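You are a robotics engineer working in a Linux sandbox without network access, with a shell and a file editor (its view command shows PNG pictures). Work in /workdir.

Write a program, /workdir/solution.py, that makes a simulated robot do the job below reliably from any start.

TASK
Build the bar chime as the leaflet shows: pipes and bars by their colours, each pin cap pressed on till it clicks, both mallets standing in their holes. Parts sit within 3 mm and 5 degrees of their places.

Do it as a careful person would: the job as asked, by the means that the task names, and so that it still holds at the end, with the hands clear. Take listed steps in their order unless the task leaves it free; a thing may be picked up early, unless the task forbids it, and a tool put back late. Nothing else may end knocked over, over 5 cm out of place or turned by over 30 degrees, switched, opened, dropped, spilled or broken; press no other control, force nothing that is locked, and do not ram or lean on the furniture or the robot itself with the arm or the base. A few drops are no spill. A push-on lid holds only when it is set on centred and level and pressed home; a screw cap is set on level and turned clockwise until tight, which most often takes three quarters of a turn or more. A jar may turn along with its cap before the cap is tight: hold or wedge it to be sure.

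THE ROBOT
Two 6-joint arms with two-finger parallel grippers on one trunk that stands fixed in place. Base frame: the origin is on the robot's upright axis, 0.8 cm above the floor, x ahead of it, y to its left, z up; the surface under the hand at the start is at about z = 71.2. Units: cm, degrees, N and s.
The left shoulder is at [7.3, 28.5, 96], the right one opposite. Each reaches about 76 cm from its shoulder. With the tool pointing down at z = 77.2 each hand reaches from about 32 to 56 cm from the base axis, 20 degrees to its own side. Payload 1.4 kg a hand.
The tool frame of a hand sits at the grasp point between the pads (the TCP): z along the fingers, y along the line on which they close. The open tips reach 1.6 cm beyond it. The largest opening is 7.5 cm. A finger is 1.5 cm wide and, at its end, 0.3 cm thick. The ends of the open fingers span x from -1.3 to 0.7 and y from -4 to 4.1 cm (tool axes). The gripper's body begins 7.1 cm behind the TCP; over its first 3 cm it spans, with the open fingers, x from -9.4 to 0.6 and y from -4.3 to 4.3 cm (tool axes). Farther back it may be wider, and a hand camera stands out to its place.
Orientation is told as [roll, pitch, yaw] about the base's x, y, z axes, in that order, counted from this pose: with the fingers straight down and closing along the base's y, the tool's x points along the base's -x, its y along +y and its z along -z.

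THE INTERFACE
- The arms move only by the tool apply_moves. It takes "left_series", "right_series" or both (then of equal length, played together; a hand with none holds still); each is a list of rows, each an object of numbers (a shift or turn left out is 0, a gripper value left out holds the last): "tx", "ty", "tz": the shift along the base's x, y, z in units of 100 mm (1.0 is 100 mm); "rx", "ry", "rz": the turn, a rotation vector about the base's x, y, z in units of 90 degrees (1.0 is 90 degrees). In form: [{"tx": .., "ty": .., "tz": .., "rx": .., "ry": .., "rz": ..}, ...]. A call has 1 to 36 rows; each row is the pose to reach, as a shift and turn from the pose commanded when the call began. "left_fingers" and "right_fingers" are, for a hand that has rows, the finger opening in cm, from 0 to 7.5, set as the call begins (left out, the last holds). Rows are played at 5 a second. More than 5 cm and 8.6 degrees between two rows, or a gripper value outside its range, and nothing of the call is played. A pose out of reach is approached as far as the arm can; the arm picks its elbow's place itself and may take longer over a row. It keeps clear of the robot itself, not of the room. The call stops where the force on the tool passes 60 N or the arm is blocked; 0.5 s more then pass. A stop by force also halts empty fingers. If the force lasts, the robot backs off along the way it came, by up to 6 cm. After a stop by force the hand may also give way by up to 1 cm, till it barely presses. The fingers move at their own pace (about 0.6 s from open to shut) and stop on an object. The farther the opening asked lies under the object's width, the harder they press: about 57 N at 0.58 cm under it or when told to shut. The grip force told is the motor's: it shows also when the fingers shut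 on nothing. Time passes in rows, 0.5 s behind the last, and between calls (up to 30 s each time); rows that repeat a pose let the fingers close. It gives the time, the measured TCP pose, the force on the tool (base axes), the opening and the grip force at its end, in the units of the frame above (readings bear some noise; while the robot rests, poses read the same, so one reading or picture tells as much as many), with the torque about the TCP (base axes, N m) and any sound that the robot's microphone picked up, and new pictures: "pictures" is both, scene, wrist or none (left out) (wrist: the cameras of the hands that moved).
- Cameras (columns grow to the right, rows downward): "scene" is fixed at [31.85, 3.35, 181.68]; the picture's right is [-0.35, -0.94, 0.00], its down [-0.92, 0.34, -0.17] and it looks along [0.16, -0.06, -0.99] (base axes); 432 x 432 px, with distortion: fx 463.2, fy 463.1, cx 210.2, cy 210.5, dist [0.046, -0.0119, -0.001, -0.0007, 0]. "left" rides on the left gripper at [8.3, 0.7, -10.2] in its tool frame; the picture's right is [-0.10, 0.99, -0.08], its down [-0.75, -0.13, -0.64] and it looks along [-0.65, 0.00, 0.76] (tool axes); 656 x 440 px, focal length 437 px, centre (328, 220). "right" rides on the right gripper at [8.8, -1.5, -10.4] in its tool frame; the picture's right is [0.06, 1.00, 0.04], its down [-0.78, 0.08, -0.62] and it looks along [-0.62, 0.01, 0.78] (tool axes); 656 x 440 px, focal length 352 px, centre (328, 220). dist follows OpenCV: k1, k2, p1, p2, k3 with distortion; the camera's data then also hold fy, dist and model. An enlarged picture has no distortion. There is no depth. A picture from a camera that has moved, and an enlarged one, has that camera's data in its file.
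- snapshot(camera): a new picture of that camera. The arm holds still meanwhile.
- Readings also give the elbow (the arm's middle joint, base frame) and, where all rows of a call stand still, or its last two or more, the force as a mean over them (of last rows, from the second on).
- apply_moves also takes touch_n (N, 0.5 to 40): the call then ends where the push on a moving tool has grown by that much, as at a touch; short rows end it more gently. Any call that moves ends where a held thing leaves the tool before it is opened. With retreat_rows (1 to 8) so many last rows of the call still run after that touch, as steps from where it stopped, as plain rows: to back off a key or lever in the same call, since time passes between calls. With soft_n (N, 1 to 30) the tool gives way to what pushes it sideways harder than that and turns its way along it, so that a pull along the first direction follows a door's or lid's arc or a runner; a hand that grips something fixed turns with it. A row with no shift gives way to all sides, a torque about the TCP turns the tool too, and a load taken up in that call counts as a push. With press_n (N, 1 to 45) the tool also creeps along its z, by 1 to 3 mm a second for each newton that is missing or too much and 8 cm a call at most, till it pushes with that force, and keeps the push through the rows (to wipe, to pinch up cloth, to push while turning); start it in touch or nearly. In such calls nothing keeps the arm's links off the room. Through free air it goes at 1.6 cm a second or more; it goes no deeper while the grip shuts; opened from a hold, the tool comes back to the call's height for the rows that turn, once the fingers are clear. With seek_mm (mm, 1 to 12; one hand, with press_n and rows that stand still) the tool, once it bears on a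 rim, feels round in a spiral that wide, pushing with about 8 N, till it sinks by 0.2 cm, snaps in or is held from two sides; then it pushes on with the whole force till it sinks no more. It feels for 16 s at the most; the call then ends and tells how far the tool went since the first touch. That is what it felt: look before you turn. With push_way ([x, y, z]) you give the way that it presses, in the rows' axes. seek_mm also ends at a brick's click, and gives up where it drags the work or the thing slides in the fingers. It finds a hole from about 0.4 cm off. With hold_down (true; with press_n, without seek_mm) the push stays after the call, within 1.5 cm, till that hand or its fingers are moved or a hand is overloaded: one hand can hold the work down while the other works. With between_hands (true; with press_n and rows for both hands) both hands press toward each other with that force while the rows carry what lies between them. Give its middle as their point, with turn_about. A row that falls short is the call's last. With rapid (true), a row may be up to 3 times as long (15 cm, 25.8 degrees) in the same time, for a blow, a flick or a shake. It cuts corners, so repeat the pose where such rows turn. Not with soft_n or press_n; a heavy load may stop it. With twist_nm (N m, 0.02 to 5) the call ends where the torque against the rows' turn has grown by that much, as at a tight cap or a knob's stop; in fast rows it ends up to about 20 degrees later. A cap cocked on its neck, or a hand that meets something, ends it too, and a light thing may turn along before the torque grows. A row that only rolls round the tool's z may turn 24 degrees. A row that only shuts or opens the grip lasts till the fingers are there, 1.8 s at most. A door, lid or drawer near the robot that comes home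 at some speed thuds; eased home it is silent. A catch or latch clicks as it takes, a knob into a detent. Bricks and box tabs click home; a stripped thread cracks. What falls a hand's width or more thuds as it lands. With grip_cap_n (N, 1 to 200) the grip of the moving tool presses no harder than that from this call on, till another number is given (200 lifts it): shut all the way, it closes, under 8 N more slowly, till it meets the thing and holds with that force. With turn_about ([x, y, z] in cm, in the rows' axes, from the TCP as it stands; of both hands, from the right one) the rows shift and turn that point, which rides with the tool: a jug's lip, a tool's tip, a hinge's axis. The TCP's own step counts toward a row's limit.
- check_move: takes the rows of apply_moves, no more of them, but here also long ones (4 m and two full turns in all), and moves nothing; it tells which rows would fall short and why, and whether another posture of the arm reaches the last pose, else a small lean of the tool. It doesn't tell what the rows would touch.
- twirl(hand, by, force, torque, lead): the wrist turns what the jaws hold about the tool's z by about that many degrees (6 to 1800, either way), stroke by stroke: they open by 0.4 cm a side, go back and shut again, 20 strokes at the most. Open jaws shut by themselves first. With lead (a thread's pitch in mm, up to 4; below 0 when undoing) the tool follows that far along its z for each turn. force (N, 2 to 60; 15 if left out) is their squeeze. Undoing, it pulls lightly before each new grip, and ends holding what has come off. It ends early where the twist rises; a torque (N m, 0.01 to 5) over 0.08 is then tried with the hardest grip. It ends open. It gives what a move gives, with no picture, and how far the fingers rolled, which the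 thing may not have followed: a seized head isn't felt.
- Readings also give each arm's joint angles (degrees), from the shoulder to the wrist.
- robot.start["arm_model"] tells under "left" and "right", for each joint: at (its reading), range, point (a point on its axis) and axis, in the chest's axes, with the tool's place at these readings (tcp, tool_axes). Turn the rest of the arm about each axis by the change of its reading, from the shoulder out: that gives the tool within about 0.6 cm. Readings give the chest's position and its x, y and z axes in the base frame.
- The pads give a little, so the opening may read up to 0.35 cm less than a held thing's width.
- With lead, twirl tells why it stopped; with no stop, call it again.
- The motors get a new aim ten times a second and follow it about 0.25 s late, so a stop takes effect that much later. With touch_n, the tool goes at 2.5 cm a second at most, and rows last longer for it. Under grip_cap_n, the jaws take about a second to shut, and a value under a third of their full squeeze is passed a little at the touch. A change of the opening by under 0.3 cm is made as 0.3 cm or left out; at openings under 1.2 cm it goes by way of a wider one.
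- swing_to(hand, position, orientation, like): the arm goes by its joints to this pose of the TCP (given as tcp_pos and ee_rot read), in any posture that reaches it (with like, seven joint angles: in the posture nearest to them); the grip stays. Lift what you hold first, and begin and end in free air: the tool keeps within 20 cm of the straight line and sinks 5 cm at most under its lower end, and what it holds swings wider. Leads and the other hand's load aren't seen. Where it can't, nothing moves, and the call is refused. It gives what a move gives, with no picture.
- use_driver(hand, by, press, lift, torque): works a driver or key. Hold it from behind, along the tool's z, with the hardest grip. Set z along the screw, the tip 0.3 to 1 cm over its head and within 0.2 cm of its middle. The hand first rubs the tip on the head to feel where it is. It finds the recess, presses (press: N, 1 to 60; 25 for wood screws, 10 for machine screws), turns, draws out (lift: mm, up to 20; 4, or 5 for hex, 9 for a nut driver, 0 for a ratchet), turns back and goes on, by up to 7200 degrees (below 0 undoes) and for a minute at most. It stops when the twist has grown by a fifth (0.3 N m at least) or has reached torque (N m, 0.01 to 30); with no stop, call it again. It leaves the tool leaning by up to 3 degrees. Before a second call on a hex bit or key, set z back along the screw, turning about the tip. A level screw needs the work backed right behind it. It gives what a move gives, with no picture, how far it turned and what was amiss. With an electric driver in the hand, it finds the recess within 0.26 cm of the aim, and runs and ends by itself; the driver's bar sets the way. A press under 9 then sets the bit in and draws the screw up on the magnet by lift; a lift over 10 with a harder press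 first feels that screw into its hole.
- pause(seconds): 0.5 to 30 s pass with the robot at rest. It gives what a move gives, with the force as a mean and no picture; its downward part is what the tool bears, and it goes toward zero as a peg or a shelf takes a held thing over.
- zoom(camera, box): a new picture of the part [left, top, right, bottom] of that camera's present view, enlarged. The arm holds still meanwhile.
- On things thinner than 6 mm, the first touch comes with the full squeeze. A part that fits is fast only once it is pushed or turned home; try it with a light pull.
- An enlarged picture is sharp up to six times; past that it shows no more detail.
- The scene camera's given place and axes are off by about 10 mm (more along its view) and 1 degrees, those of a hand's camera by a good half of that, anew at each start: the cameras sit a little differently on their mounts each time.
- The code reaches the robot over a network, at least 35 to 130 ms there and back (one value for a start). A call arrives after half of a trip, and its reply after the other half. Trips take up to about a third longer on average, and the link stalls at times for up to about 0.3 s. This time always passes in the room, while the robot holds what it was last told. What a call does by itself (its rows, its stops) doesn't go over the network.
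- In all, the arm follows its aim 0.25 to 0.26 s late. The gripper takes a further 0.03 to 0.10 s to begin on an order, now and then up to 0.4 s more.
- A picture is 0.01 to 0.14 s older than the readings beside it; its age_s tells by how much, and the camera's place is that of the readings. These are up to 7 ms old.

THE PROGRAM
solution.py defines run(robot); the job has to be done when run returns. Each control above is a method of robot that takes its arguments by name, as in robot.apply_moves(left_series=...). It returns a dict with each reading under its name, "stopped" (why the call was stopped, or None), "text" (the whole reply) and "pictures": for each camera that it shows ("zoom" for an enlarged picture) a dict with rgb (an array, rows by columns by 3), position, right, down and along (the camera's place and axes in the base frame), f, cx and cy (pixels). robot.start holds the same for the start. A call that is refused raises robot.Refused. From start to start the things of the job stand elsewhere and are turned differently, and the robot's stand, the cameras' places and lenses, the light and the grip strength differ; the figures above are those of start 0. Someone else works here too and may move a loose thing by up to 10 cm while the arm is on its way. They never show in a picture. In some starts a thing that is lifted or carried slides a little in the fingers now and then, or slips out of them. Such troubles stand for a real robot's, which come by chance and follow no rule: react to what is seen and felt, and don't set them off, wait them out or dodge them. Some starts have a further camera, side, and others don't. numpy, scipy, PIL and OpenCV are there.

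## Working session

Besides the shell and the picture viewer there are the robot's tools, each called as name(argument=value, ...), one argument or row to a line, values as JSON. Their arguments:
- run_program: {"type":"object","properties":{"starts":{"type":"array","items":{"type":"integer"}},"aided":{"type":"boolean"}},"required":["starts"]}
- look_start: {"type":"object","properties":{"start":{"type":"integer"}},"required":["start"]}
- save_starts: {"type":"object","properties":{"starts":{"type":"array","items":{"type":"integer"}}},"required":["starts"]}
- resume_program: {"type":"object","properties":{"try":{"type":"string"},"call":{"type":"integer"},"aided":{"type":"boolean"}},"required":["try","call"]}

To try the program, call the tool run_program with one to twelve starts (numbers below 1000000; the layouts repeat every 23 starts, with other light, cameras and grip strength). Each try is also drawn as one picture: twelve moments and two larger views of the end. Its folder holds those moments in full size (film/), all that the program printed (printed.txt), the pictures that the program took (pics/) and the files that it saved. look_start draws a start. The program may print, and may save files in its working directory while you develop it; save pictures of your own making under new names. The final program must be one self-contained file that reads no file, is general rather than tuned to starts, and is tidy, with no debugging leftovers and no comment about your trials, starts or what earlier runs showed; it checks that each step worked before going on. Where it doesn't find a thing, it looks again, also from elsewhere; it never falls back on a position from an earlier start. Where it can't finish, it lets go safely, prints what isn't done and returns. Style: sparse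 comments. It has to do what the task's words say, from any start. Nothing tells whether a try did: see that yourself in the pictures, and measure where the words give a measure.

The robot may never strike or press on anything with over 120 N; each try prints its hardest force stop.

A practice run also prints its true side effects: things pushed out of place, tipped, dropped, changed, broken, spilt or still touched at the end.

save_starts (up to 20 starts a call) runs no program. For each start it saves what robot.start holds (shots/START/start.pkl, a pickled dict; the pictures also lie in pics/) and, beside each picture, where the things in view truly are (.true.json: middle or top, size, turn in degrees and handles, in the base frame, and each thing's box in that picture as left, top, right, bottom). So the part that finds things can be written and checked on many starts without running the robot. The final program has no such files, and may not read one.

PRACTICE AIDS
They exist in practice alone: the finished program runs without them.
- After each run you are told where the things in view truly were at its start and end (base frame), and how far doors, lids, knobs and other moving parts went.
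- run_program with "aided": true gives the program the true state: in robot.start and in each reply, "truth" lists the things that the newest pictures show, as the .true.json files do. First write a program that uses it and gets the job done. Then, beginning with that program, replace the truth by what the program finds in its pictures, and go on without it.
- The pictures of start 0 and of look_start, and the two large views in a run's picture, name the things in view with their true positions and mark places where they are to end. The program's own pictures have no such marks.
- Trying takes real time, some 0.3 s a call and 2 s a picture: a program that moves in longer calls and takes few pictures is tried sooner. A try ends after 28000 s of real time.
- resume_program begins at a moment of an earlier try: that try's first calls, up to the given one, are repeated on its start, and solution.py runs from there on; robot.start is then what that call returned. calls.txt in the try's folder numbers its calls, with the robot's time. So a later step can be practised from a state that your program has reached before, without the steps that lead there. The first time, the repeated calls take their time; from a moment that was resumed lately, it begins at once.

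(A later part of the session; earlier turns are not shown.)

```bash
cd /workdir && cat dev/inj.py dev/hook.py dev/s.py dev/m9.py; cat dev/dv.py
```

```text
def main(robot):
    global LIMIT; LIMIT=1300
    rng=np.random.default_rng(int(abs(robot.start['left_tcp_pos'][0])*1000)); todo={int(rng.integers(0,3)):'lift',int(rng.integers(3,6)):rng.choice(['lift','hover']),int(rng.integers(6,12)):'hover','c%d'%rng.integers(0,3):'lift','c%d'%rng.integers(3,6):'hover','m%d'%rng.integers(0,2):'lift'}
    def key(J,p):
        B=J.bench; return 'c%d'%sum(c.done for c in B.caps) if isinstance(p,Cap) else 'm%d'%sum(c.done for c in B.mallets) if isinstance(p,Mallet) else B.parts.index(p)
    def drop(J,arm,when):
        if todo.get(key(J,arm.load))==when:
            del todo[key(J,arm.load)]; arm.play([arm.aim]*4,arm.load.width+.35); arm.play([arm.aim]*3,0); raise Trouble('INJECTED '+when)
    @wrap(Job,'pick')
    def _(old,J,move,part):
        r=old(J,move,part)
        if r: drop(J,move.arm,'lift')
        return r
    @wrap(Job,'gauge')
    def _(old,J,arm): drop(J,arm,'hover'); return old(J,arm)
    _run(robot)


# ---- dev hooks
import pickle as _pk, time as _time, traceback as _tb
np.set_printoptions(precision=2,suppress=True,linewidth=200)
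_print=print; LIMIT=1150
def print(*a,**k):
    with open('log.txt','a') as f: _print(*a,file=f,**k)
    if str(a[0]).startswith(('Not in','The bar','Stopped','calls','Traceback')): _print(*a)
_refine=refine; _ES=[]
def refine(u,*a):
    r=_refine(u,*a); _ES.append((u[0].T,r[0],[x.T for x in u],u)); del _ES[:-4]; return r
class Rec:
    """Records replies (without pixels) for offline replay."""
    def __init__(s,robot): s.first=0; s.r=robot; s.start=robot.start; s.Refused=robot.Refused; s.log=[]; s.keep('start',{},robot.start); s.t0=_time.time()
    def keep(s,name,kw,r):
        s.log.append((name,{k:v for k,v in kw.items() if 'series' not in k},{**r,'pictures':{c:{k:v for k,v in p.items() if k!='rgb'} for c,p in r.get('pictures',{}).items()}}))
    def __getattr__(s,name):
        def f(**kw):
            if len(s.log)>LIMIT: raise RuntimeError('dev call limit')
            r=getattr(s.r,name)(**kw); s.keep(name,kw,r)
            if 'leant' in r.get('text','') or r.get('stopped') or r.get('heard') not in (None,'snap'): print('EVENT',now(),extra(r))
            return r
        return f
    def save(s): _pk.dump(s.log,open('rec.pkl','wb'))
_run=run
def run(robot):
    global REC
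    REC=Rec(robot)
    if 'arm_model' in robot.start: _pk.dump(dict(robot.start),open('start.pkl','wb'))
    try: main(REC)
    except Exception: print(_tb.format_exc())
    REC.save(); print('calls',len(REC.log),'real',round(_time.time()-REC.t0),'cpu',round(_time.process_time()),'MB',__import__('resource').getrusage(0).ru_maxrss//1000)

def state(J):
    return dict(call=len(REC.log)-1+getattr(REC,'first',0),F=J.bench.T,s=J.bench.s,scene=J.scene,tints=getattr(J,'tints',None),
        parts=[(p.T,p.done,p.seat) for p in J.bench.parts],
        arms=[(a.zero,a.mount,a.aim,a.hold,a.load and J.bench.parts.index(a.load)) for a in J.arms])
def keep(J,name,**more):
    S=state(J); S.update(more); _pk.dump(S,open(f'st_{name}.pkl','wb')); print('kept',name,'call',S['call'])
def restore(robot,d,name):
    S=_pk.load(open(f'{d}/st_{name}.pkl','rb')); now=robot.start; robot.first=S['call']
    robot.start=_pk.load(open(sorted(__import__('glob').glob(f"/workdir/runs/*_start{d.split('start')[-1]}/start.pkl")or[f"/workdir/shots/{d.split('start')[-1]}/start.pkl"])[0],'rb'))
    J=Job(robot); J.set_bench(S['F'],S['s']); J.scene=S['scene']; J.bench.unseen=[]
    if S.get('tints'): J.tints=S['tints']
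    for p,v in zip(J.bench.parts,S['parts']):
        p.T,p.done,p.seat=v
        if p.seat is not None: p.seat=next((s for s in J.bench.pins+J.bench.holes if np.allclose(s,p.seat)),p.seat)
    if 'left_tcp_pos' not in now: now=robot.pause(seconds=0.5)
    for a,v in zip(J.arms,S['arms']):
        a.zero,a.mount,a.aim,a.hold,k=v; a.load=None if k is None else J.bench.parts[k]; a.note(now)
    return J,S
def extra(r): return [l for l in r['text'].split('\n') if not l.startswith(('left_','right_','chest','time_s')) and 'joints allow' not in l]
def overlay(name,Es):
    views=list(dict.fromkeys(E.view for E in Es)); ims=[]
    for v in views:
        im=np.clip(v.rgb,0,255).astype(np.uint8).copy()
        for E in Es:
            if E.view is v:
                ok=(E.weight>.25)&(np.abs(E.errors())<1.5)
                for p,o in zip(E.pixels(),ok): cv2.circle(im,tuple(int(x) for x in np.round(p*16)),9,(0,255,255) if o else (255,0,255),-1,cv2.LINE_AA,4)
        ims.append(cv2.resize(im,(int(im.shape[1]*440/im.shape[0]),440)))
    cv2.imwrite(name+'.jpg',np.hstack(ims)[...,::-1])

def now(): return len(REC.log)-1+REC.first
def wrap(cls,name):
    def deco(f):
        old=getattr(cls,name); setattr(cls,name,lambda *a,**k:f(old,*a,**k))
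    return deco
@wrap(Job,'sight')
def _(old,J,arm,part,spread):
    point=J.bench.mouth(part)
    h=arm.hold; r=old(J,arm,part,spread); k=[i for i,e in enumerate(_ES) if e[0] is part.T][0]; _,J.Es,Ts,U=_ES[k]; [x.put(T) for x,T in zip(U,Ts)]; alt='ALT' if k and _ES[k-1][3][0].things[0] is part else ''; overlay(f'o{now():03d}',J.Es); f=(0,0,-part.length)
    print('   sight',now(),alt,[round(E.support(),2) for E in J.Es],'foot',carry(part.T,f)-point,'lean',np.degrees(part.T[:2,2]).round(1),'dhold',offset(arm.hold,h).round(1) if arm.load else '','lag',carry(arm.T@arm.hold,f)-carry(arm.true(arm.aim)@arm.hold,f))
    return r
@wrap(Job,'pick')
def _(old,J,move,part):
    k=int(np.abs(part.grips-move.grip).sum((1,2)).argmin()); T0=part.T
    print(now(),part.name,move.arm.side,list(itertools.product(part.tilts,part.shifts,part.bites))[k],'relay' if move.target is not None else '',move.arm.reply['time_s'])
    _pk.dump(state(J),open(f'st_{now()}.pkl','wb')); r=old(J,move,part)
    if move.arm.load: print('   moved',(part.T-T0)[:3,3],'width',round(move.arm.width-part.width,2),'hold',offset(move.arm.hold,inv(move.grip)))
    return r
@wrap(Arm,'dip')
def _(old,a,*k):
    r=old(a,*k); print('   dip',k[1:3],*r); return r
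@wrap(Job,'survey')
def _(old,J):
    old(J); B=J.bench
    print('SURVEY',now(),'; '.join(p.name[:3]+p.name.split()[-1][0]+(' ?' if p.T is None else ' %.0f,%.0f,%.1f'%tuple(carry(inv(B.T),p.T[:3,3]))+('' if p.T[2,2]>.995 else '^%.0f'%np.degrees(np.arccos(p.T[2,2])))) for p in B.parts if not p.done))
    keep(J,str(now()))
@wrap(Job,'locate')
def _(old,J,arm,part):
    _pk.dump(dict(state(J),arm=J.arms.index(arm),part=J.bench.parts.index(part),reads=[(a.read,a.width) for a in J.arms],k=len(REC.log)),open(f'lo_{now()}.pkl','wb'))
    return old(J,arm,part)
@wrap(Job,'sight')
def _(old,J,arm,part,spread):
    point=J.bench.mouth(part)
    _pk.dump(dict(state(J),arm=J.arms.index(arm),part=J.bench.parts.index(part),reads=[(a.read,a.width) for a in J.arms],k=len(REC.log),args=(point,spread),watching=J.watching),open(f'si_{now()}.pkl','wb'))
    return old(J,arm,part,spread)
@wrap(Arm,'press')
def _(old,a,T,p,F):
    k=len(REC.log)
    try: return old(a,T,p,F)
    finally: print('   press',a.side[0],round(np.degrees(np.arccos(-T[2,2]))),[(f,l[2].get('heard') or '',l[2]['stopped'] or '') for f,l in zip(F*3,REC.log[k:])],a.clicked)
@wrap(Job,'advance')
def _(old,J):
    REC.save(); return old(J)
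import sys,re,glob
for d in sorted(glob.glob(f'/workdir/runs/{sys.argv[1]}*'),key=lambda d:int(d.split('start')[-1])):
    out=[]; 
    for l in open(d+'/log.txt'):
        m=re.match(r'(\d+) (.*) (left|right) \((-?\d+), (\S+), (\S+)\) (relay)?',l)
        if m: w=m[2].split(); out.append(f"{m[1]}:{(w[0][0] if w[0] not in('pin','mallet') else '')+w[-1][0].upper()}{m[3][0]}{m[4]}"+('>' if m[7] else ''))
        elif l.startswith('   dip (1.2'): out[-1]+='.'
        elif l.startswith('   press'): f=re.findall(r"\((\d+), '(\w*)'",l); out[-1]+='!'+next((a for a,b in f if b),'T' if 'True' in l else 'no')
        elif ' ALT ' in l: out[-1]+='~'
        elif l.startswith('Looking'): out.append('['+l[15:].strip().replace('the ','')+']')
        elif l.startswith(('EVENT','Stopped','Traceback')): out.append('{'+l.strip()[:150]+'}')
        elif l.startswith(('The bar','Not in')): out.append('OK' if l[0]=='T' else 'FAIL')
    seen={}; res=[]
    for o in out:
        k=re.sub(r'^\d+:','',o); seen[k]=seen.get(k,0)+1
        if seen[k]<=3 or '.' in k and k[0]!='[': res.append(o)
    print(d.split('/')[-1],*res)
def main(robot):
    global LIMIT; LIMIT=260
    d,n=open('/workdir/dev/which.txt').read().split()
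    J,S=restore(robot,'/workdir/runs/'+d,n)
    J.build(); J.finish(); print('The bar chime')
from lib import *
import lib,pickle,time,json,sys
from mont import mont
np.set_printoptions(precision=2,suppress=True,linewidth=190)
def draw(v,Es,sc=1,corner=(0,0),size=None):
    corner=np.array(corner,float); size=tuple(int(x) for x in (v.size*sc if size is None else size))
    im=np.clip(cv2.warpAffine(v.rgb,np.c_[np.eye(2)*sc,-corner*sc],size,flags=cv2.INTER_CUBIC),0,255).astype(np.uint8)
    for E in Es:
        if E.view is not v: continue
        if not hasattr(E,'weight'): E.match(2)
        ok=(E.weight>.25)&(np.abs(E.errors())<1.5)
        for p,o in zip(E.pixels(),ok):
            cv2.circle(im,tuple(int(x) for x in np.round((p-corner)*sc*16)),10,(0,255,255) if o else (255,0,255),-1,cv2.LINE_AA,4)
    return im
def crop(v,Es,p,half=100,sc=3):
    return draw(v,Es,sc,v.project(p)-half/sc,(2*half,2*half))
from PIL import Image
import glob
import functools
@functools.cache
def files(d):
    L=pickle.load(open(d+'/rec.pkl','rb')); P=[(k,c) for k,l in enumerate(L) for c in sorted(l[2]['pictures'])]
    return dict(zip(P,sorted(glob.glob(d+'/pics/*.png'),key=lambda f:(int(f.split('/')[-1].split('_')[0]),f))))
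class Replay:
    class Refused(Exception): pass
    def __init__(s,d):
        s.d=d; s.log=pickle.load(open(d+'/rec.pkl','rb')); s.k=0; s.start=s.get()
    def get(s):
        r=dict(s.log[s.k][2]); r['pictures']={c:{**p,'rgb':np.array(Image.open(files(s.d)[s.k,c]).convert('RGB'))} for c,p in r['pictures'].items()}; s.k+=1; return r
    def __getattr__(s,name):
        def f(**kw):
            if name=='apply_moves':
                if s.k<len(s.log) and s.log[s.k][0]==name: return s.get()
                return next(l[2] for l in s.log[s.k-1::-1] if 'left_tcp_pos' in l[2])
            while s.log[s.k][0]=='apply_moves': print('skip',s.k); s.k+=1
            return s.get()
        return f
class Fake:
    """Ideal arms, no pictures."""
    def __init__(s,i): s.start=pickle.load(open(f'/workdir/shots/{i}/start.pkl','rb')); s.rows=0
def fake_play(a,reads,fingers=None,**o):
    for A,B in zip([a.aim]+reads,reads):
        d=offset(B,A); assert np.linalg.norm(d[:3])<5 and np.linalg.norm(d[3:])<8.6,d
    a.robot.rows+=len(reads); a.aim=a.read=reads[-1]; a.width=fingers or a.width
def truth(i):
    t=json.load(open(f'/workdir/shots/{i}/pics/000_scene.true.json')); return t['things'] if isinstance(t,dict) and 'things' in t else t
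def true_job(i):
    O=pickle.load(open('/workdir/dev/cal7.pkl','rb'))[i]
    J=Job(Fake(i))
    for a in J.arms: a.fold()
    J.set_bench(O['F'],O['s']); B=J.bench; B.unseen=[]; ms=list(B.mallets); cs=list(B.caps)
    for t in truth(i):
        n=t['name']; m=np.array(t['centre'],float)
        if 'pipe' in n: p=B.pipes[COLOURS.index(n.split()[0])]; p.T=pose((*m[:2],B.mat_z+p.length))
        elif 'bar' in n: p=B.bars[COLOURS.index(n.split()[0])]; p.T=pose((*m[:2],B.mat_z+RAIL*B.s+p.length),turn((0,0,t['yaw']+90)))
        elif 'mallet' in n: p=ms.pop(); p.T=pose((*m[:2],B.mat_z+p.length))
        elif 'cap' in n: p=cs.pop(); p.T=pose((*m[:2],B.mat_z+p.length-MAT*B.s*(B.off_mat(m)>0)))
    for p,xy in zip(cs,((-27,-28),(-28,-36),(-26.5,-33),(-26.5,-40))): p.T=pose(carry(B.T,(*xy,-9.12*B.s+p.length)))
    for p,s in zip(sorted(B.caps,key=lambda p:-p.T[1,3])+sorted(B.mallets,key=lambda p:-p.T[1,3]),B.pins+B.holes): p.seat=s
    return J
import re,functools,os
@functools.cache
def rec(d): return pickle.load(open(f'/workdir/runs/{d}/rec.pkl','rb'))
def pic(d,k):
    (c,p),=rec(d)[k][2]['pictures'].items(); return View({**p,'rgb':np.array(Image.open(files('/workdir/runs/'+d)[k,c]).convert('RGB'))})
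def surveys(d): return [int(x) for x in re.findall(r'^SURVEY (\d+)',open(f'/workdir/runs/{d}/log.txt').read(),re.M)]
def numbered(d,kind): return sorted(int(f.split('_')[-1][:-4]) for f in glob.glob(f'/workdir/runs/{d}/{kind}_*.pkl'))
def load(d,name):
    """Job in a saved state, replaying pictures from there."""
    S=pickle.load(open(f'/workdir/runs/{d}/{name}.pkl','rb')); R=Replay('/workdir/runs/'+d); R.k=S.get('k',S['call']+1)
    if 'arm_model' not in R.start or 'left' not in R.start['pictures']: R.start=pickle.load(open(sorted(glob.glob('/workdir/runs/*_'+d.split('_')[1]+'/start.pkl'))[0],'rb'))
    J=Job(R); J.set_bench(S['F'],S['s']); J.scene=S['scene']; J.bench.unseen=[]
    for p,v in zip(J.bench.parts,S['parts']): p.T,p.done,p.seat=v
    last=next(l[2] for l in R.log[R.k-1::-1] if 'left_tcp_pos' in l[2])
    for i,(a,v) in enumerate(zip(J.arms,S['arms'])):
        a.zero,a.mount,a.aim,a.hold,k=v; a.load=None if k is None else J.bench.parts[k]; a.note(last)
        if 'reads' in S: a.read,a.width=S['reads'][i]
    return J,S
def mosaic(d,n):
    J,S=load(d,f'st_{n}'); k=n
    while not(rec(d)[k][0]=='snapshot' and rec(d)[k][1]['camera']=='scene'): k-=1
    e=k+1
    while e<=n and rec(d)[e][0]=='zoom' and rec(d)[e][1]['camera']=='scene': e+=1
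    v=pic(d,k); v.sharpen([pic(d,j) for j in range(k+1,e)]); v.T=J.scene
    return J,v
def flat(v,B,Es=(),cell=.09,xr=(-37,11),yr=(-52,46),z=None):
    xs,ys=np.meshgrid(np.arange(xr[1],xr[0],-cell),np.arange(yr[1],yr[0],-cell),indexing='ij'); z=B.mat_z+1 if z is None else z
    im=np.clip(v.sample(v.project(carry(B.T,np.stack([xs,ys,0*xs+z-B.deck_z],-1)))),0,255).astype(np.uint8)
    for E in Es:
        if not len(E.points): continue
        P=carry(inv(B.T),v.on_level(E.pixels(),z))
        for p in P: cv2.circle(im,(int((yr[1]-p[1])/cell*16),int((xr[1]-p[0])/cell*16)),6,(255,0,255),-1,cv2.LINE_AA,4)
    return im
def mosaics(pat='*'):
    for f in sorted(glob.glob(f'/workdir/dev/ms/{pat}.pkl')):
        D,F,s,done=pickle.load(open(f,'rb')); v=View.__new__(View); v.__dict__=D; v.gain=1.; v.rgb=v.rgb.astype(np.float32); B=Bench(F,s); B.unseen=[]
        for k,T in done.items(): B.parts[k].T=T; B.parts[k].done=True
        yield f.split('/')[-1][:-4],v,B
def los(sel=lambda tag,k:True):
    for tag,D,S,H in pickle.load(open('/workdir/dev/los.pkl','rb')):
        if not sel(tag,S['part']): continue
        v=View.__new__(View); v.__dict__=D; v.gain=1.; v.rgb=v.rgb.astype(np.float32); B=Bench(S['F'],S['s']); B.unseen=[]
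        for p,x in zip(B.parts,S['parts']): p.T,p.done,p.seat=x
        yield tag,v,B,B.parts[S['part']],[Body(hand_solids(w),T) for T,w in H]
```

```bash
cd /workdir && cat src/3_arm.py; python dev/s.py 036
```

```text
# ---------------------------------------------------------------- the arms

DOWN = np.diag([-1.0, 1.0, -1.0])
SHOULDER, UPPER_ARM, FOREARM, WRIST, HAND = 2.0, 26.4, (24.5, 6.0), 7.4, (16.63, 4.4)
FOLDED = (-26, 109, 72, 90, 0)
SHAKE = np.array([0.6, 0.5, -1.0, 1.0, 1.0, 1.0])
GIVE = 32.8 / np.array([80, 80, 80, 11, 10, 10])  # (180 / pi)^2 / 100 over each joint's stiffness (N m / rad)
SAG = np.array([[0, 0.43, 0, 0, 0, 0], [0, 0.26, 0.45, 0, 0, 0], [0, 0.08, 0.15, 0.6, 0, 0]])
# Sections of a finger: z, its front and back edge (x), its inner and outer face (y).
FINGER = np.array([(1.6, 0.68, -0.53, 0, 0.28), (-1.06, 0.685, -2.69, 0.047, 0.747),
                   (-5, 0.725, -6.56, 0.378, 2.365), (-7.1, 0.7, -9.4, 0.4, 3)])
TIP = np.array([0.55, 0, 1.6])


class Trouble(Exception):
    """A step did not work; the job looks at things again."""


def facing(yaw, tilt):
    """Tool axes with the fingers leaning by tilt from straight down towards the heading yaw."""
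    return turn((0, 0, yaw)) @ turn((0, -tilt, 0)) @ DOWN


def trunk_solids():
    """The space that the robot keeps free round its base plate, mast and shoulders."""
    return [Box(0, 0, 37, 91, 77, 84.7, BLACK), Box(-2, 0, 16, 60, 84, 97, BLACK), Round(-4, 0, 4, 84, 160, BLACK),
            Box(4, 0, 28, 14, 135, 170, BLACK)] + [Round(6, y, 7, 84, 101, BLACK) for y in (-30, 30)]


def hand_solids(width):
    solids = [Box(-4.2, 0, 10.4, 9, -20, -7, BLACK, False)]
    for side in (1, -1):
        for piece in (FINGER[:2], FINGER[1:3]):
            corners = [[(front, inner, z), (front, outer, z), (back, inner, z), (back, inner + 0.3, z)]
                       for z, front, back, inner, outer in piece]
            solids.append(Block((np.stack(corners, 1).reshape(8, 3) + [0, width / 2, 0]) * [1, side, 1], BLACK))
        solids.append(Box(-4, side * (width / 2 + 1.8), 10, 3.6, -8, -4.8, BLACK, False))
    return solids


def finger_spheres():
    spheres = []
    for z in (1.47, 1.1, 0.65, 0.1, -0.6, -1.4, -2.4, -3.7, -5.6):
        front, back, inner, outer = (np.interp(-z, -FINGER[:, 0], column) for column in FINGER.T[1:])
        r = (outer - inner) / 2
        count = int((front - back - 2 * r) / max(0.45, 2 * r)) + 2
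        spheres += [(x, inner + r, z, r) for x in np.linspace(front - r, back + r, count)]
    return np.array(spheres)


FINGER_SPHERES = finger_spheres()
PALM_SPHERES = ([(x, y, -9, 2.7) for x in (-1.2, -4.4, -7.6) for y in (-3, 0, 3)]
                + [(-4.4, 0, -13, 4.5), (-4.4, 0, -17, 4.5)])


def sag(q):
    """Degrees by which the links hang beyond what the motors read."""
    return np.sin(np.radians(np.cumsum(q[..., 1:4], -1))) @ SAG


class Arm:
    """One arm. Poses are true ones, corrected by the joint zeros, unless they are called read."""

    def __init__(self, robot, side):
        self.robot, self.side, self.sign = robot, side, 1 if side == "left" else -1
        model = robot.start["arm_model"][side]
        self.base = np.array([*model["point"][0][:2], model["point"][1][2]]) + robot.start["chest position"]
        self.limits = np.delete(np.array(model["range"], float), 2, axis=0)
        self.zero, self.clicked = np.zeros(6), False
        self.note(robot.start)
        self.aim = self.read
        self.mount = inv(self.read) @ View(robot.start["pictures"][side]).told
        self.load, self.hold = None, None

    def note(self, reply):
        self.reply = reply
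        axes = Rotation.from_euler("xyz", reply[self.side + "_ee_rot"], degrees=True).as_matrix() @ DOWN
        self.read = pose(reply[self.side + "_tcp_pos"], axes)
        self.width = reply[self.side + "_width"]
        self.clicked |= any(sound in str(reply.get("heard")) for sound in ("snap", "click"))

    def forward(self, q):
        """Tool poses for joint angles; any leading shape."""
        q = np.radians(np.asarray(q, float))
        heading, pitch = -self.sign * q[..., 0], q[..., 1] + q[..., 2] - np.pi / 2
        angles = np.stack([heading, pitch + q[..., 3], self.sign * (q[..., 4] - np.pi / 2)], -1).reshape(-1, 3)
        roll = np.c_[-self.sign * q[..., 5].ravel(), np.full(len(angles), np.pi / 2)]
        R = (Rotation.from_euler("ZYZ", angles) * Rotation.from_euler("XY", roll)).as_matrix()
        out = (SHOULDER + UPPER_ARM * np.sin(q[..., 1]) + FOREARM[0] * np.cos(pitch) + FOREARM[1] * np.sin(pitch)
               + WRIST * np.cos(pitch + q[..., 3]))
        up = (UPPER_ARM * np.cos(q[..., 1]) - FOREARM[0] * np.sin(pitch) + FOREARM[1] * np.cos(pitch)
              - WRIST * np.sin(pitch + q[..., 3]))
        T = np.zeros(q.shape[:-1] + (4, 4))
        T[..., :3, :3], T[..., 3, 3] = R.reshape(q.shape[:-1] + (3, 3)), 1
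        T[..., :3, 3] = (self.base + np.stack([out * np.cos(heading), out * np.sin(heading), up], -1)
                         + HAND[0] * T[..., :3, 2] + HAND[1] * T[..., :3, 0])
        return T

    def inverse(self, T):
        """Joint angles for tool poses; beyond the reach, those of the stretched arm."""
        x, z = T[..., :3, 0], T[..., :3, 2]
        w = T[..., :3, 3] - HAND[0] * z - HAND[1] * x - self.base
        ahead = unit(w * [1, 1, 0])
        pitch = np.arctan2(-z[..., 2], np.sum(z * ahead, -1))
        swing = np.arcsin(np.clip(np.sum(z * np.cross(UP, ahead), -1), -1, 1))
        out, up = np.sum(w * ahead, -1) - SHOULDER - WRIST * np.cos(pitch), w[..., 2] + WRIST * np.sin(pitch)
        a, b, d = UPPER_ARM, np.hypot(*FOREARM), np.hypot(out, up)
        lift = np.pi / 2 - np.arctan2(up, out) - np.arccos(np.clip((a * a + d * d - b * b) / (2 * a * d), -1, 1))
        elbow = np.arccos(np.clip((d * d - a * a - b * b) / (2 * a * b), -1, 1)) + np.arctan2(*FOREARM[::-1])
        under = -(ahead * np.sin(pitch)[..., None] + UP * np.cos(pitch)[..., None])
        roll = np.arctan2(np.sum(np.cross(under, x) * z, -1), np.sum(under * x, -1))
        return np.degrees(np.stack([-self.sign * np.arctan2(w[..., 1], w[..., 0]), lift, elbow,
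                                    pitch - lift - elbow + np.pi / 2, np.pi / 2 + self.sign * swing,
                                    -self.sign * roll], -1))

    def joints(self, T):
        q = self.inverse(T) - self.zero
        return q - sag(q)

    def leeway(self, T):
        """Degrees left to the nearest joint stop or to a nearly stretched elbow."""
        q = self.joints(T)
        return np.minimum(np.minimum(q - self.limits[:, 0], self.limits[:, 1] - q).min(-1), (q[..., 2] - 30) / 3)

    def true(self, read):
        q = self.inverse(read)
        return self.forward(q + self.zero + sag(q))

    @property
    def T(self):
        return self.true(self.read)

    def hand(self):
        return Body(hand_solids(self.width), self.T)

    def spheres(self, T, width, loaded=True):
        """Centres and radii of spheres that cover the arm, with its load, at the tool poses T."""
        finger = FINGER_SPHERES + [0, width / 2, 0, 0]
        local = [finger, finger * [1, -1, 1, 1], PALM_SPHERES,
                 np.linspace((1.5, 0, -10.5, 1.2), (*self.mount[:3, 3], 1.9), 4)]
        if loaded and self.load:
            local.append(np.c_[carry(self.hold, self.load.spheres[:, :3]), self.load.spheres[:, 3]])
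        local = np.vstack(local)
        q = np.radians(self.inverse(T))[..., None]
        ahead = np.cos(q[..., 0, :]) * [1, 0, 0] - np.sin(q[..., 0, :]) * [0, self.sign, 0]
        lift, slant = q[..., 1, :], q[..., 1, :] + q[..., 2, :] - np.arctan2(*FOREARM[::-1])
        elbow = self.base + SHOULDER * ahead + UPPER_ARM * (np.sin(lift) * ahead + np.cos(lift) * UP)
        wrist = elbow + np.hypot(*FOREARM) * (np.sin(slant) * ahead + np.cos(slant) * UP)
        knuckle = q[..., 1:4, :].sum(-2) - 0.55
        motor = wrist + 8.7 * (np.sin(knuckle) * ahead + np.cos(knuckle) * UP)
        centres = [T[..., None, :3, 3] + local[:, :3] @ T[..., :3, :3].swapaxes(-1, -2),
                   np.linspace(elbow, wrist, 6, axis=-2), motor[..., None, :]]
        return np.concatenate(centres, -2), np.r_[local[:, 3], [5.0] * 7]

    def play(self, reads, fingers=None, **options):
        """Plays poses as rows; gives the reason if a call was stopped."""
        if fingers is not None:
            options[self.side + "_fingers"] = float(np.clip(fingers, 0, 7.5))
        for first in range(0, len(reads), 36):
            batch = reads[first:first + 36]
            rows = [dict(zip(("tx", "ty", "tz", "rx", "ry", "rz"),
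                             map(float, offset(T, self.aim) / [10, 10, 10, 90, 90, 90]))) for T in batch]
            self.note(self.robot.apply_moves(**{self.side + "_series": rows}, **options))
            self.aim = batch[-1]
            stopped = self.reply["stopped"] or "out of reach" in self.reply["text"] and "out of reach"
            if stopped:
                self.take_aim()
                return stopped
        return None

    def take_aim(self):
        """Commands the present pose outright, for when the pose last commanded isn't known."""
        position, orientation, joints = (list(self.reply[f"{self.side}_{name}"])
                                         for name in ("tcp_pos", "ee_rot", "joint angles"))
        self.aim = self.read
        self.note(self.robot.swing_to(hand=self.side, position=position, orientation=orientation, like=joints))

    def rows(self, q, pace):
        """Read poses along a dense list of joint angles, at most pace (cm) apart, easing in and out."""
        T = self.forward(q)
        turned = Rotation.from_matrix(T[1:, :3, :3] @ T[:-1, :3, :3].transpose(0, 2, 1)).magnitude()
        shifted = np.linalg.norm(np.diff(T[:, :3, 3], axis=0), axis=1)
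        along = np.r_[0, np.cumsum(np.maximum(shifted, np.degrees(turned) / 2.1) / pace + 1e-9)]
        n = int(along[-1]) + 3
        speeds = np.minimum(1, np.minimum(np.arange(1, n + 1), np.arange(n, 0, -1)) / 2.5)
        marks = np.cumsum(speeds) / speeds.sum() * along[-1]
        return list(self.forward(np.stack([np.interp(marks, along, column) for column in q.T], -1)))

    def sweep(self, A, B, pace=3.5):
        """Rows from A to B with all joints turning evenly."""
        return self.rows(np.linspace(self.joints(A), self.joints(B), 30), pace)

    def line(self, A, B, pace=1.0):
        """Rows along the straight line from A to B."""
        return self.rows(self.joints(np.array([nudged(A, k * offset(B, A)) for k in np.linspace(0, 1, 12)])), pace)

    def shaken(self, T, size=1.0):
        """A fading shake about T, which lets the joints come to rest in the middle of their friction."""
        return list(self.forward([self.joints(T) + (-1) ** (k // 2) * (1 - (k // 2) / 6) * size * SHAKE
                                  for k in range(14)]))

    def run(self, rows, fingers=None, **options):
        """Plays rows that nothing should stop."""
        stopped = self.play(rows, fingers, **options)
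        if not stopped and np.linalg.norm(offset(self.read, self.aim)[:3]) > 3:
            self.take_aim()
            stopped = "held back"
        if stopped:
            raise Trouble(f"{self.side} arm: {stopped}")

    def fingers(self, width, **options):
        self.run([self.aim] * 3, width, **options)

    def glide(self, T, pace=1.0):
        self.run(self.line(self.true(self.aim), T, pace))

    def dip(self, T, start, end, point=(0, 0, 0)):
        """Settles at the height start over T and sinks slowly to end; gives how far point lagged after each."""
        above, lags = raised(T, start), []
        for rows in (self.line(self.true(self.aim), above, 0.7) + self.shaken(above),
                     self.line(above, raised(T, end), 0.3)):
            self.run(rows)
            lags.append(carry(self.read, point) - carry(self.aim, point))
        return lags

    def pushing(self, T, point, forces):
        """Joint angles at which the joints' springs push point straight down while the tool stays at T."""
        q = self.joints(T)
        sink = (self.forward(q) - self.forward(q + np.eye(6)))[:, 2] @ [*point, 1]
        low, high = self.limits.T
        return np.clip(q + np.outer(forces, sink * GIVE), low + [1, 1, 25, 1, 1, 1], high - 1)

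    def skid(self, T, point):
        """How far point skids sideways for each cm that the tool is sent below what it rests on."""
        shift = (self.forward(self.pushing(T, point, 1)[0]) - self.forward(self.joints(T))) @ [*point, 1]
        return np.clip(shift[:3] / shift[2], -1, 1) * [1, 1, 0]

    def press(self, T, point, forces):
        """Pushes and eases off, with one force after the other till something clicks; gives whether it did."""
        for force in forces:
            q = self.pushing(T, point, np.linspace(0, force, 36))
            if not self.clicked:
                self.play(self.rows(q[:-3], force / 25) + list(self.forward(q[-3:])) + self.rows(q[::-1], 3.5))
        return self.clicked

    def fold(self):
        """Draws the arm in over its own base."""
        above = raised(self.T, max(104 - self.T[2, 3], 0))
        above = above if self.leeway(above) > 0 else self.T
        folded = self.forward([min(self.inverse(above)[0], 30), *FOLDED])
        self.run(self.sweep(self.T, above) + self.sweep(above, folded))
036_start69 57:rPr52 [INJECTED lift.] 77:rPr52. 99:oPl39. 122:yPr45. 145:gPr39. 167:bPr39 [INJECTED hover.] 192:bPr70 [blue pipe is not where it was.] 205:bPl70 [blue pipe is not where it was.] [blue pipe is not to be found.] 259:bPr60 [blue pipe is not where it was.] 272:bPl32. 294:pPr32. 328:rBl10. 350:oBl25. 372:yBl25. 394:gBl39. 416:bBr32 [INJECTED hover.] 472:bBr32 [blue bar is not in fingers.] 514:bBl39 [blue bar is not where it was.] 552:bBr39 [blue bar is not where it was.] [blue bar is not to be found.] 631:bBl32 [blue bar is not where it was.] 669:bBl25 [blue bar is not to be found.] 748:bBr25 786:bBl39 [blue bar is not to be found.] 865:bBr39 903:bBr-12> 982:bBl25 {Stopped: the blue bar can't be fitted.} FAIL
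036_start70 58:rPl45. 80:oPr60> [orange pipe is not where it was.] 94:oPl18. 116:yPr60> [INJECTED lift.] 137:yPr60> 149:yPl10 [yellow pipe is not where it was.] 163:yPl39. 185:gPl45. 207:bPl52 [INJECTED hover.] 232:bPl0. 254:pPl39 [purple pipe is not where it was.] 268:pPl39. 301:rBl-12. 325:oBl-12. 350:yBl0. 373:gBl-25 [INJECTED hover.] 401:gBl10. 423:bBl18. 445:pBl32. 478:Cl10.!24 499:Cl0.!24 520:Cl25 [INJECTED lift.] 541:Cl25.!24 562:Cl45.!24 583:Cr52 [INJECTED hover.] 609:Cl10 [pin cap is not where it was.] 622:Cr52.!no.!no.!no.!no.!no. {EVENT 706 ['stops so far: 1', 'stopped in row 21 (left hand): the arm was blocked (hand on something outside); the commanded pose is now the measured } {EVENT 708 ['stops so far: 2', 'stopped in row 16 (left hand): the arm was blocked (hand on something outside); the commanded pose is now the measured }!no. {EVENT 719 ['stops so far: 3, the hardest at 88 N', 'stopped in row 20 (left hand): the force on the tool passed its limit at 88 N (the readings are fr} {EVENT 721 ['stops so far: 4, the hardest at 88 N', 'stopped in row 21 (left hand): the arm was blocked (hand on something outside); the commanded pose} {EVENT 723 ['stops so far: 5, the hardest at 88 N', 'stopped in row 17 (left hand): the arm was blocked (hand on something outside); the commanded pose}!no.!no.!no.!no.!no. {EVENT 783 ['stops so far: 6, the hardest at 88 N', 'stopped in row 21 (left hand): the arm was blocked (hand on something outside); the commanded pose} {EVENT 785 ['stops so far: 7, the hardest at 88 N', 'stopped in row 16 (left hand): the arm was blocked (hand on something outside); the commanded pose}!no. {EVENT 797 ['stops so far: 8, the hardest at 88 N', 'stopped in row 20 (left hand): the arm was blocked (hand on something outside); the commanded pose} {EVENT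 799 ['stops so far: 9, the hardest at 88 N', 'stopped in row 17 (left hand): the arm was blocked (hand on something outside); the commanded pose}!no {Stopped: the pin cap can't be fitted.} FAIL
036_start72 57:rPl52. 79:oPl52. 101:yPl25 [INJECTED lift.] 122:yPl25. 144:gPl25 [INJECTED lift.] 165:gPl25. 187:bPr52. 210:pPl32 [purple pipe is not where it was.] 224:pPl32. 260:rBl10. 282:oBl18 [INJECTED hover.] 307:oBl18. 329:yBl18. 351:gBl18. 373:bBl25. 395:pBl39. 428:Cl0.!24 449:Cl18.!24 471:Cl10 [INJECTED lift.] 492:Cl10.!24 513:Cl18 [INJECTED hover.]~.!38 549:Cr39.!24 574:Cr32.!24 606:Ml50 626:Ml60. [no grip reaches mallet.] [no grip reaches mallet.] [mallet is not to be found.] [no grip reaches mallet.] [mallet is not to be found.] [mallet is not to be found.] {Stopped: the mallet can't be fitted.} FAIL
036_start75 60:rPl0 [INJECTED lift.] 81:rPl0. 103:oPl39. 125:yPl10. 147:gPl32~. 169:bPl45~. 191:pPl18 [INJECTED lift.] 213:pPl18. 247:rBl-12. 271:oBl0 [INJECTED hover.] 299:oBl10. 321:yBl-12. 345:gBl0. 369:bBl10. 391:pBl18. 426:Cl0.!no.!38 457:Cl0 [INJECTED lift.] 479:Cl0 482:Cr60.!no.!38 516:Cl10 [pin cap is not where it was.] 531:Cl0.!24 552:Cl18 [INJECTED hover.].!38 588:Cl32.!24 609:Cr45.!no.!38 654:Ml40.. 701:Ml50 {EVENT 710 ['heard: thud']} [mallet is not to be found.] [mallet is not to be found.] [mallet is not to be found.] {Stopped: the mallet can't be fitted.} FAIL
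036_start78 59:rPl45. 82:oPl39 [INJECTED lift.] 103:oPl32. 125:yPr52. 148:gPr45. 170:bPl25 [INJECTED hover.] 196:bPr70. 221:pPl25. 255:rBl10 [INJECTED hover.] 280:rBl18. 302:oBl10. 324:yBl10. 346:gBl18. 368:bBr39. 394:pBl25. 428:Cl0.!24 449:Cl10 [INJECTED lift.] 470:Cl0.!24 491:Cl18.!24 513:Cl0.!24 535:Cl32.!24 557:Cr32 560:Cr60 [INJECTED hover.] 586:Cl25.!24 618:Ml50 [INJECTED lift.] 639:Ml60. 687:Mr60.. OK
036_start79 63:rPl32. 85:oPl45 [INJECTED lift.] 111:oPr90> 123:oPr60. 145:yPl39. 168:gPr45. 191:bPl25 [INJECTED lift.] 216:bPr-45> [blue pipe is not where it was.] 233:bPr-45> [blue pipe is not where it was.] [blue pipe is not to be found.] 296:bPl90> 309:bPr52 [blue pipe is not where it was.] 328:bPr70. 350:pPr60 [purple pipe is not where it was.] 368:pPr60 [purple pipe is not where it was.] [purple pipe is not to be found.] 431:pPl-35> 444:pPl25. 481:rBl10. 503:oBl10. 525:yBl10 [INJECTED hover.] [no grip reaches yellow bar.] 574:yBl0 [left arm: held back.] [no grip reaches yellow bar.] [no grip reaches yellow bar.] 650:yBl25 [yellow bar is not where it was.] 671:yBl0> [left arm: held back.] 691:yBr0> [right arm: held back.] 732:yBl39 [yellow bar is not where it was.] 753:yBl0> [left arm: held back.] 773:yBr32> [right arm: held back.] 792:yBl0 812:yBr0> [right arm: held back.] 831:yBl0 851:yBr10> {Stopped: the yellow bar can't be fitted.} FAIL
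```

```bash
cd /workdir && cp -r src dev/src_036 && cat build.sh && ./build.sh; grep -n "SURVEY\|Looking\|EVENT" runs/036_start70/log.txt | cut -c1-330 | head -40
```

```text
#!/bin/sh
cd /workdir; cat src/*.py "$@" > solution.py
1:SURVEY 58 redp -10,-27,-1.1; orap -6,-36,-2.0; yelp -12,-16,-2.7; grep -16,-29,-3.7; blup -12,-32,-4.3; purp -2,-20,-5.1; redb -14,27,-6.7; orab -14,38,-6.8; yelb -14,21,-6.7; greb -14,32,-6.6; blub -15,-1,-6.8; purb -20,-1,-6.7; pinc -20,-40,-7.1; pinc -19,-31,-7.1; pinc -17,-35,-7.1; pinc -20,-14,-7.1; pinc -25,-12,-8.5; pin
12:Looking again: the orange pipe is not where it was.
13:SURVEY 94 orap -13,-16,-1.9; yelp -6,-37,-2.7; grep -16,-29,-3.7; blup -12,-32,-4.3; purp -2,-20,-5.1; redb -14,27,-6.7; orab -14,38,-6.8; yelb -14,21,-6.7; greb -14,32,-6.6; blub -15,-1,-6.8; purb -20,-1,-6.7; pinc -20,-40,-7.1; pinc -19,-31,-7.1; pinc -17,-35,-7.1; pinc -20,-14,-7.1; pinc -25,-12,-8.5; pinc -26,-24,-8.5; ma
26:Looking again: INJECTED lift.
27:SURVEY 137 yelp -7,-36,-2.7; grep -16,-29,-3.7; blup -12,-32,-4.3; purp -2,-20,-5.1; redb -14,27,-6.8; orab -14,38,-6.8; yelb -14,21,-6.7; greb -14,32,-6.6; blub -15,-1,-6.8; purb -20,-1,-6.7; pinc -20,-40,-7.1; pinc -19,-31,-7.1; pinc -17,-35,-7.1; pinc -20,-14,-7.1; pinc -25,-12,-8.5; pinc -26,-24,-8.5; malm -1,-25,8.6; mal
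34:Looking again: the yellow pipe is not where it was.
35:SURVEY 163 yelp -14,12,-2.7; grep -16,-29,-3.7; blup -12,-32,-4.3; purp -2,-20,-5.1; redb -14,27,-6.7; orab -14,38,-6.8; yelb -14,21,-6.7; greb -14,32,-6.6; blub -15,-1,-6.8; purb -20,-1,-6.7; pinc -20,-40,-7.1; pinc -19,-31,-7.1; pinc -17,-35,-7.1; pinc -20,-14,-7.1; pinc -25,-12,-8.5; pinc -26,-24,-8.5; malm -1,-25,8.6; mal
57:Looking again: INJECTED hover.
58:SURVEY 232 blup 0,-6,0.6; purp -2,-20,-5.1; redb -14,27,-6.7; orab -14,38,-6.8; yelb -14,21,-6.7; greb -14,32,-6.6; blub -15,-1,-6.8; purb -20,-1,-6.7; pinc -20,-40,-7.1; pinc -17,-35,-7.1; pinc -19,-31,-7.1; pinc -20,-14,-7.1; pinc -25,-12,-8.5; pinc -26,-24,-8.5; malm -1,-25,8.6; malm -1,-34,8.6
69:Looking again: the purple pipe is not where it was.
70:SURVEY 268 purp -2,-20,-5.1; redb -14,27,-6.7; orab -14,38,-6.8; yelb -14,21,-6.7; greb -14,32,-6.6; blub -15,-1,-6.8; purb -20,-1,-6.7; pinc -20,-40,-7.1; pinc -17,-35,-7.1; pinc -19,-31,-7.1; pinc -20,-14,-7.1; pinc -25,-12,-8.5; pinc -26,-24,-8.5; malm -1,-25,8.6; malm -1,-34,8.6
80:SURVEY 301 redb -14,27,-6.7; orab -14,38,-6.8; yelb -14,21,-6.7; greb -14,32,-6.6; blub -15,-1,-6.8; purb -20,-1,-6.7; pinc -20,-40,-7.1; pinc -17,-35,-7.1; pinc -19,-31,-7.1; pinc -20,-14,-7.1; pinc -25,-12,-8.5; pinc -26,-24,-8.5; malm -1,-25,8.6; malm -1,-34,8.6
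110:Looking again: INJECTED hover.
111:SURVEY 401 greb -0,-2,1.9; blub -15,-1,-6.8; purb -20,-1,-6.7; pinc -20,-40,-7.1; pinc -19,-31,-7.1; pinc -17,-35,-7.1; pinc -20,-14,-7.1; pinc -25,-12,-8.5; pinc -26,-24,-8.5; malm -1,-25,8.6; malm -1,-34,8.6
137:SURVEY 478 pinc -20,-40,-7.1; pinc -17,-35,-7.1; pinc -19,-31,-7.1; pinc -20,-14,-7.1; pinc -25,-12,-8.5; pinc -26,-24,-8.5; malm -1,-25,8.6; malm -1,-34,8.6
158:Looking again: INJECTED lift.
159:SURVEY 541 pinc -20,-40,-7.1; pinc -17,-35,-7.1; pinc -19,-31,-7.1; pinc -27,-23,-8.5; malm -1,-25,8.6; malm -1,-34,8.6
181:Looking again: INJECTED hover.
182:SURVEY 609 pinc -20,-40,-7.1; pinc -5,-4,0.9; malm -1,-25,8.6; malm -1,-34,8.6
185:Looking again: the pin cap is not where it was.
186:SURVEY 622 pinc -20,-40,-7.1; pinc -5,-4,0.9; malm -1,-25,8.6; malm -1,-34,8.6
216:EVENT 706 ['stops so far: 1', 'stopped in row 21 (left hand): the arm was blocked (hand on something outside); the commanded pose is now the measured one']
217:EVENT 708 ['stops so far: 2', 'stopped in row 16 (left hand): the arm was blocked (hand on something outside); the commanded pose is now the measured one']
222:EVENT 719 ['stops so far: 3, the hardest at 88 N', 'stopped in row 20 (left hand): the force on the tool passed its limit at 88 N (the readings are from after the stop); the commanded pose is now the measured one']
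223:EVENT 721 ['stops so far: 4, the hardest at 88 N', 'stopped in row 21 (left hand): the arm was blocked (hand on something outside); the commanded pose is now the measured one']
224:EVENT 723 ['stops so far: 5, the hardest at 88 N', 'stopped in row 17 (left hand): the arm was blocked (hand on something outside); the commanded pose is now the measured one']
245:EVENT 783 ['stops so far: 6, the hardest at 88 N', 'stopped in row 21 (left hand): the arm was blocked (hand on something outside); the commanded pose is now the measured one']
246:EVENT 785 ['stops so far: 7, the hardest at 88 N', 'stopped in row 16 (left hand): the arm was blocked (hand on something outside); the commanded pose is now the measured one']
251:EVENT 797 ['stops so far: 8, the hardest at 88 N', 'stopped in row 20 (left hand): the arm was blocked (hand on something outside); the commanded pose is now the measured one']
252:EVENT 799 ['stops so far: 9, the hardest at 88 N', 'stopped in row 17 (left hand): the arm was blocked (hand on something outside); the commanded pose is now the measured one']
```

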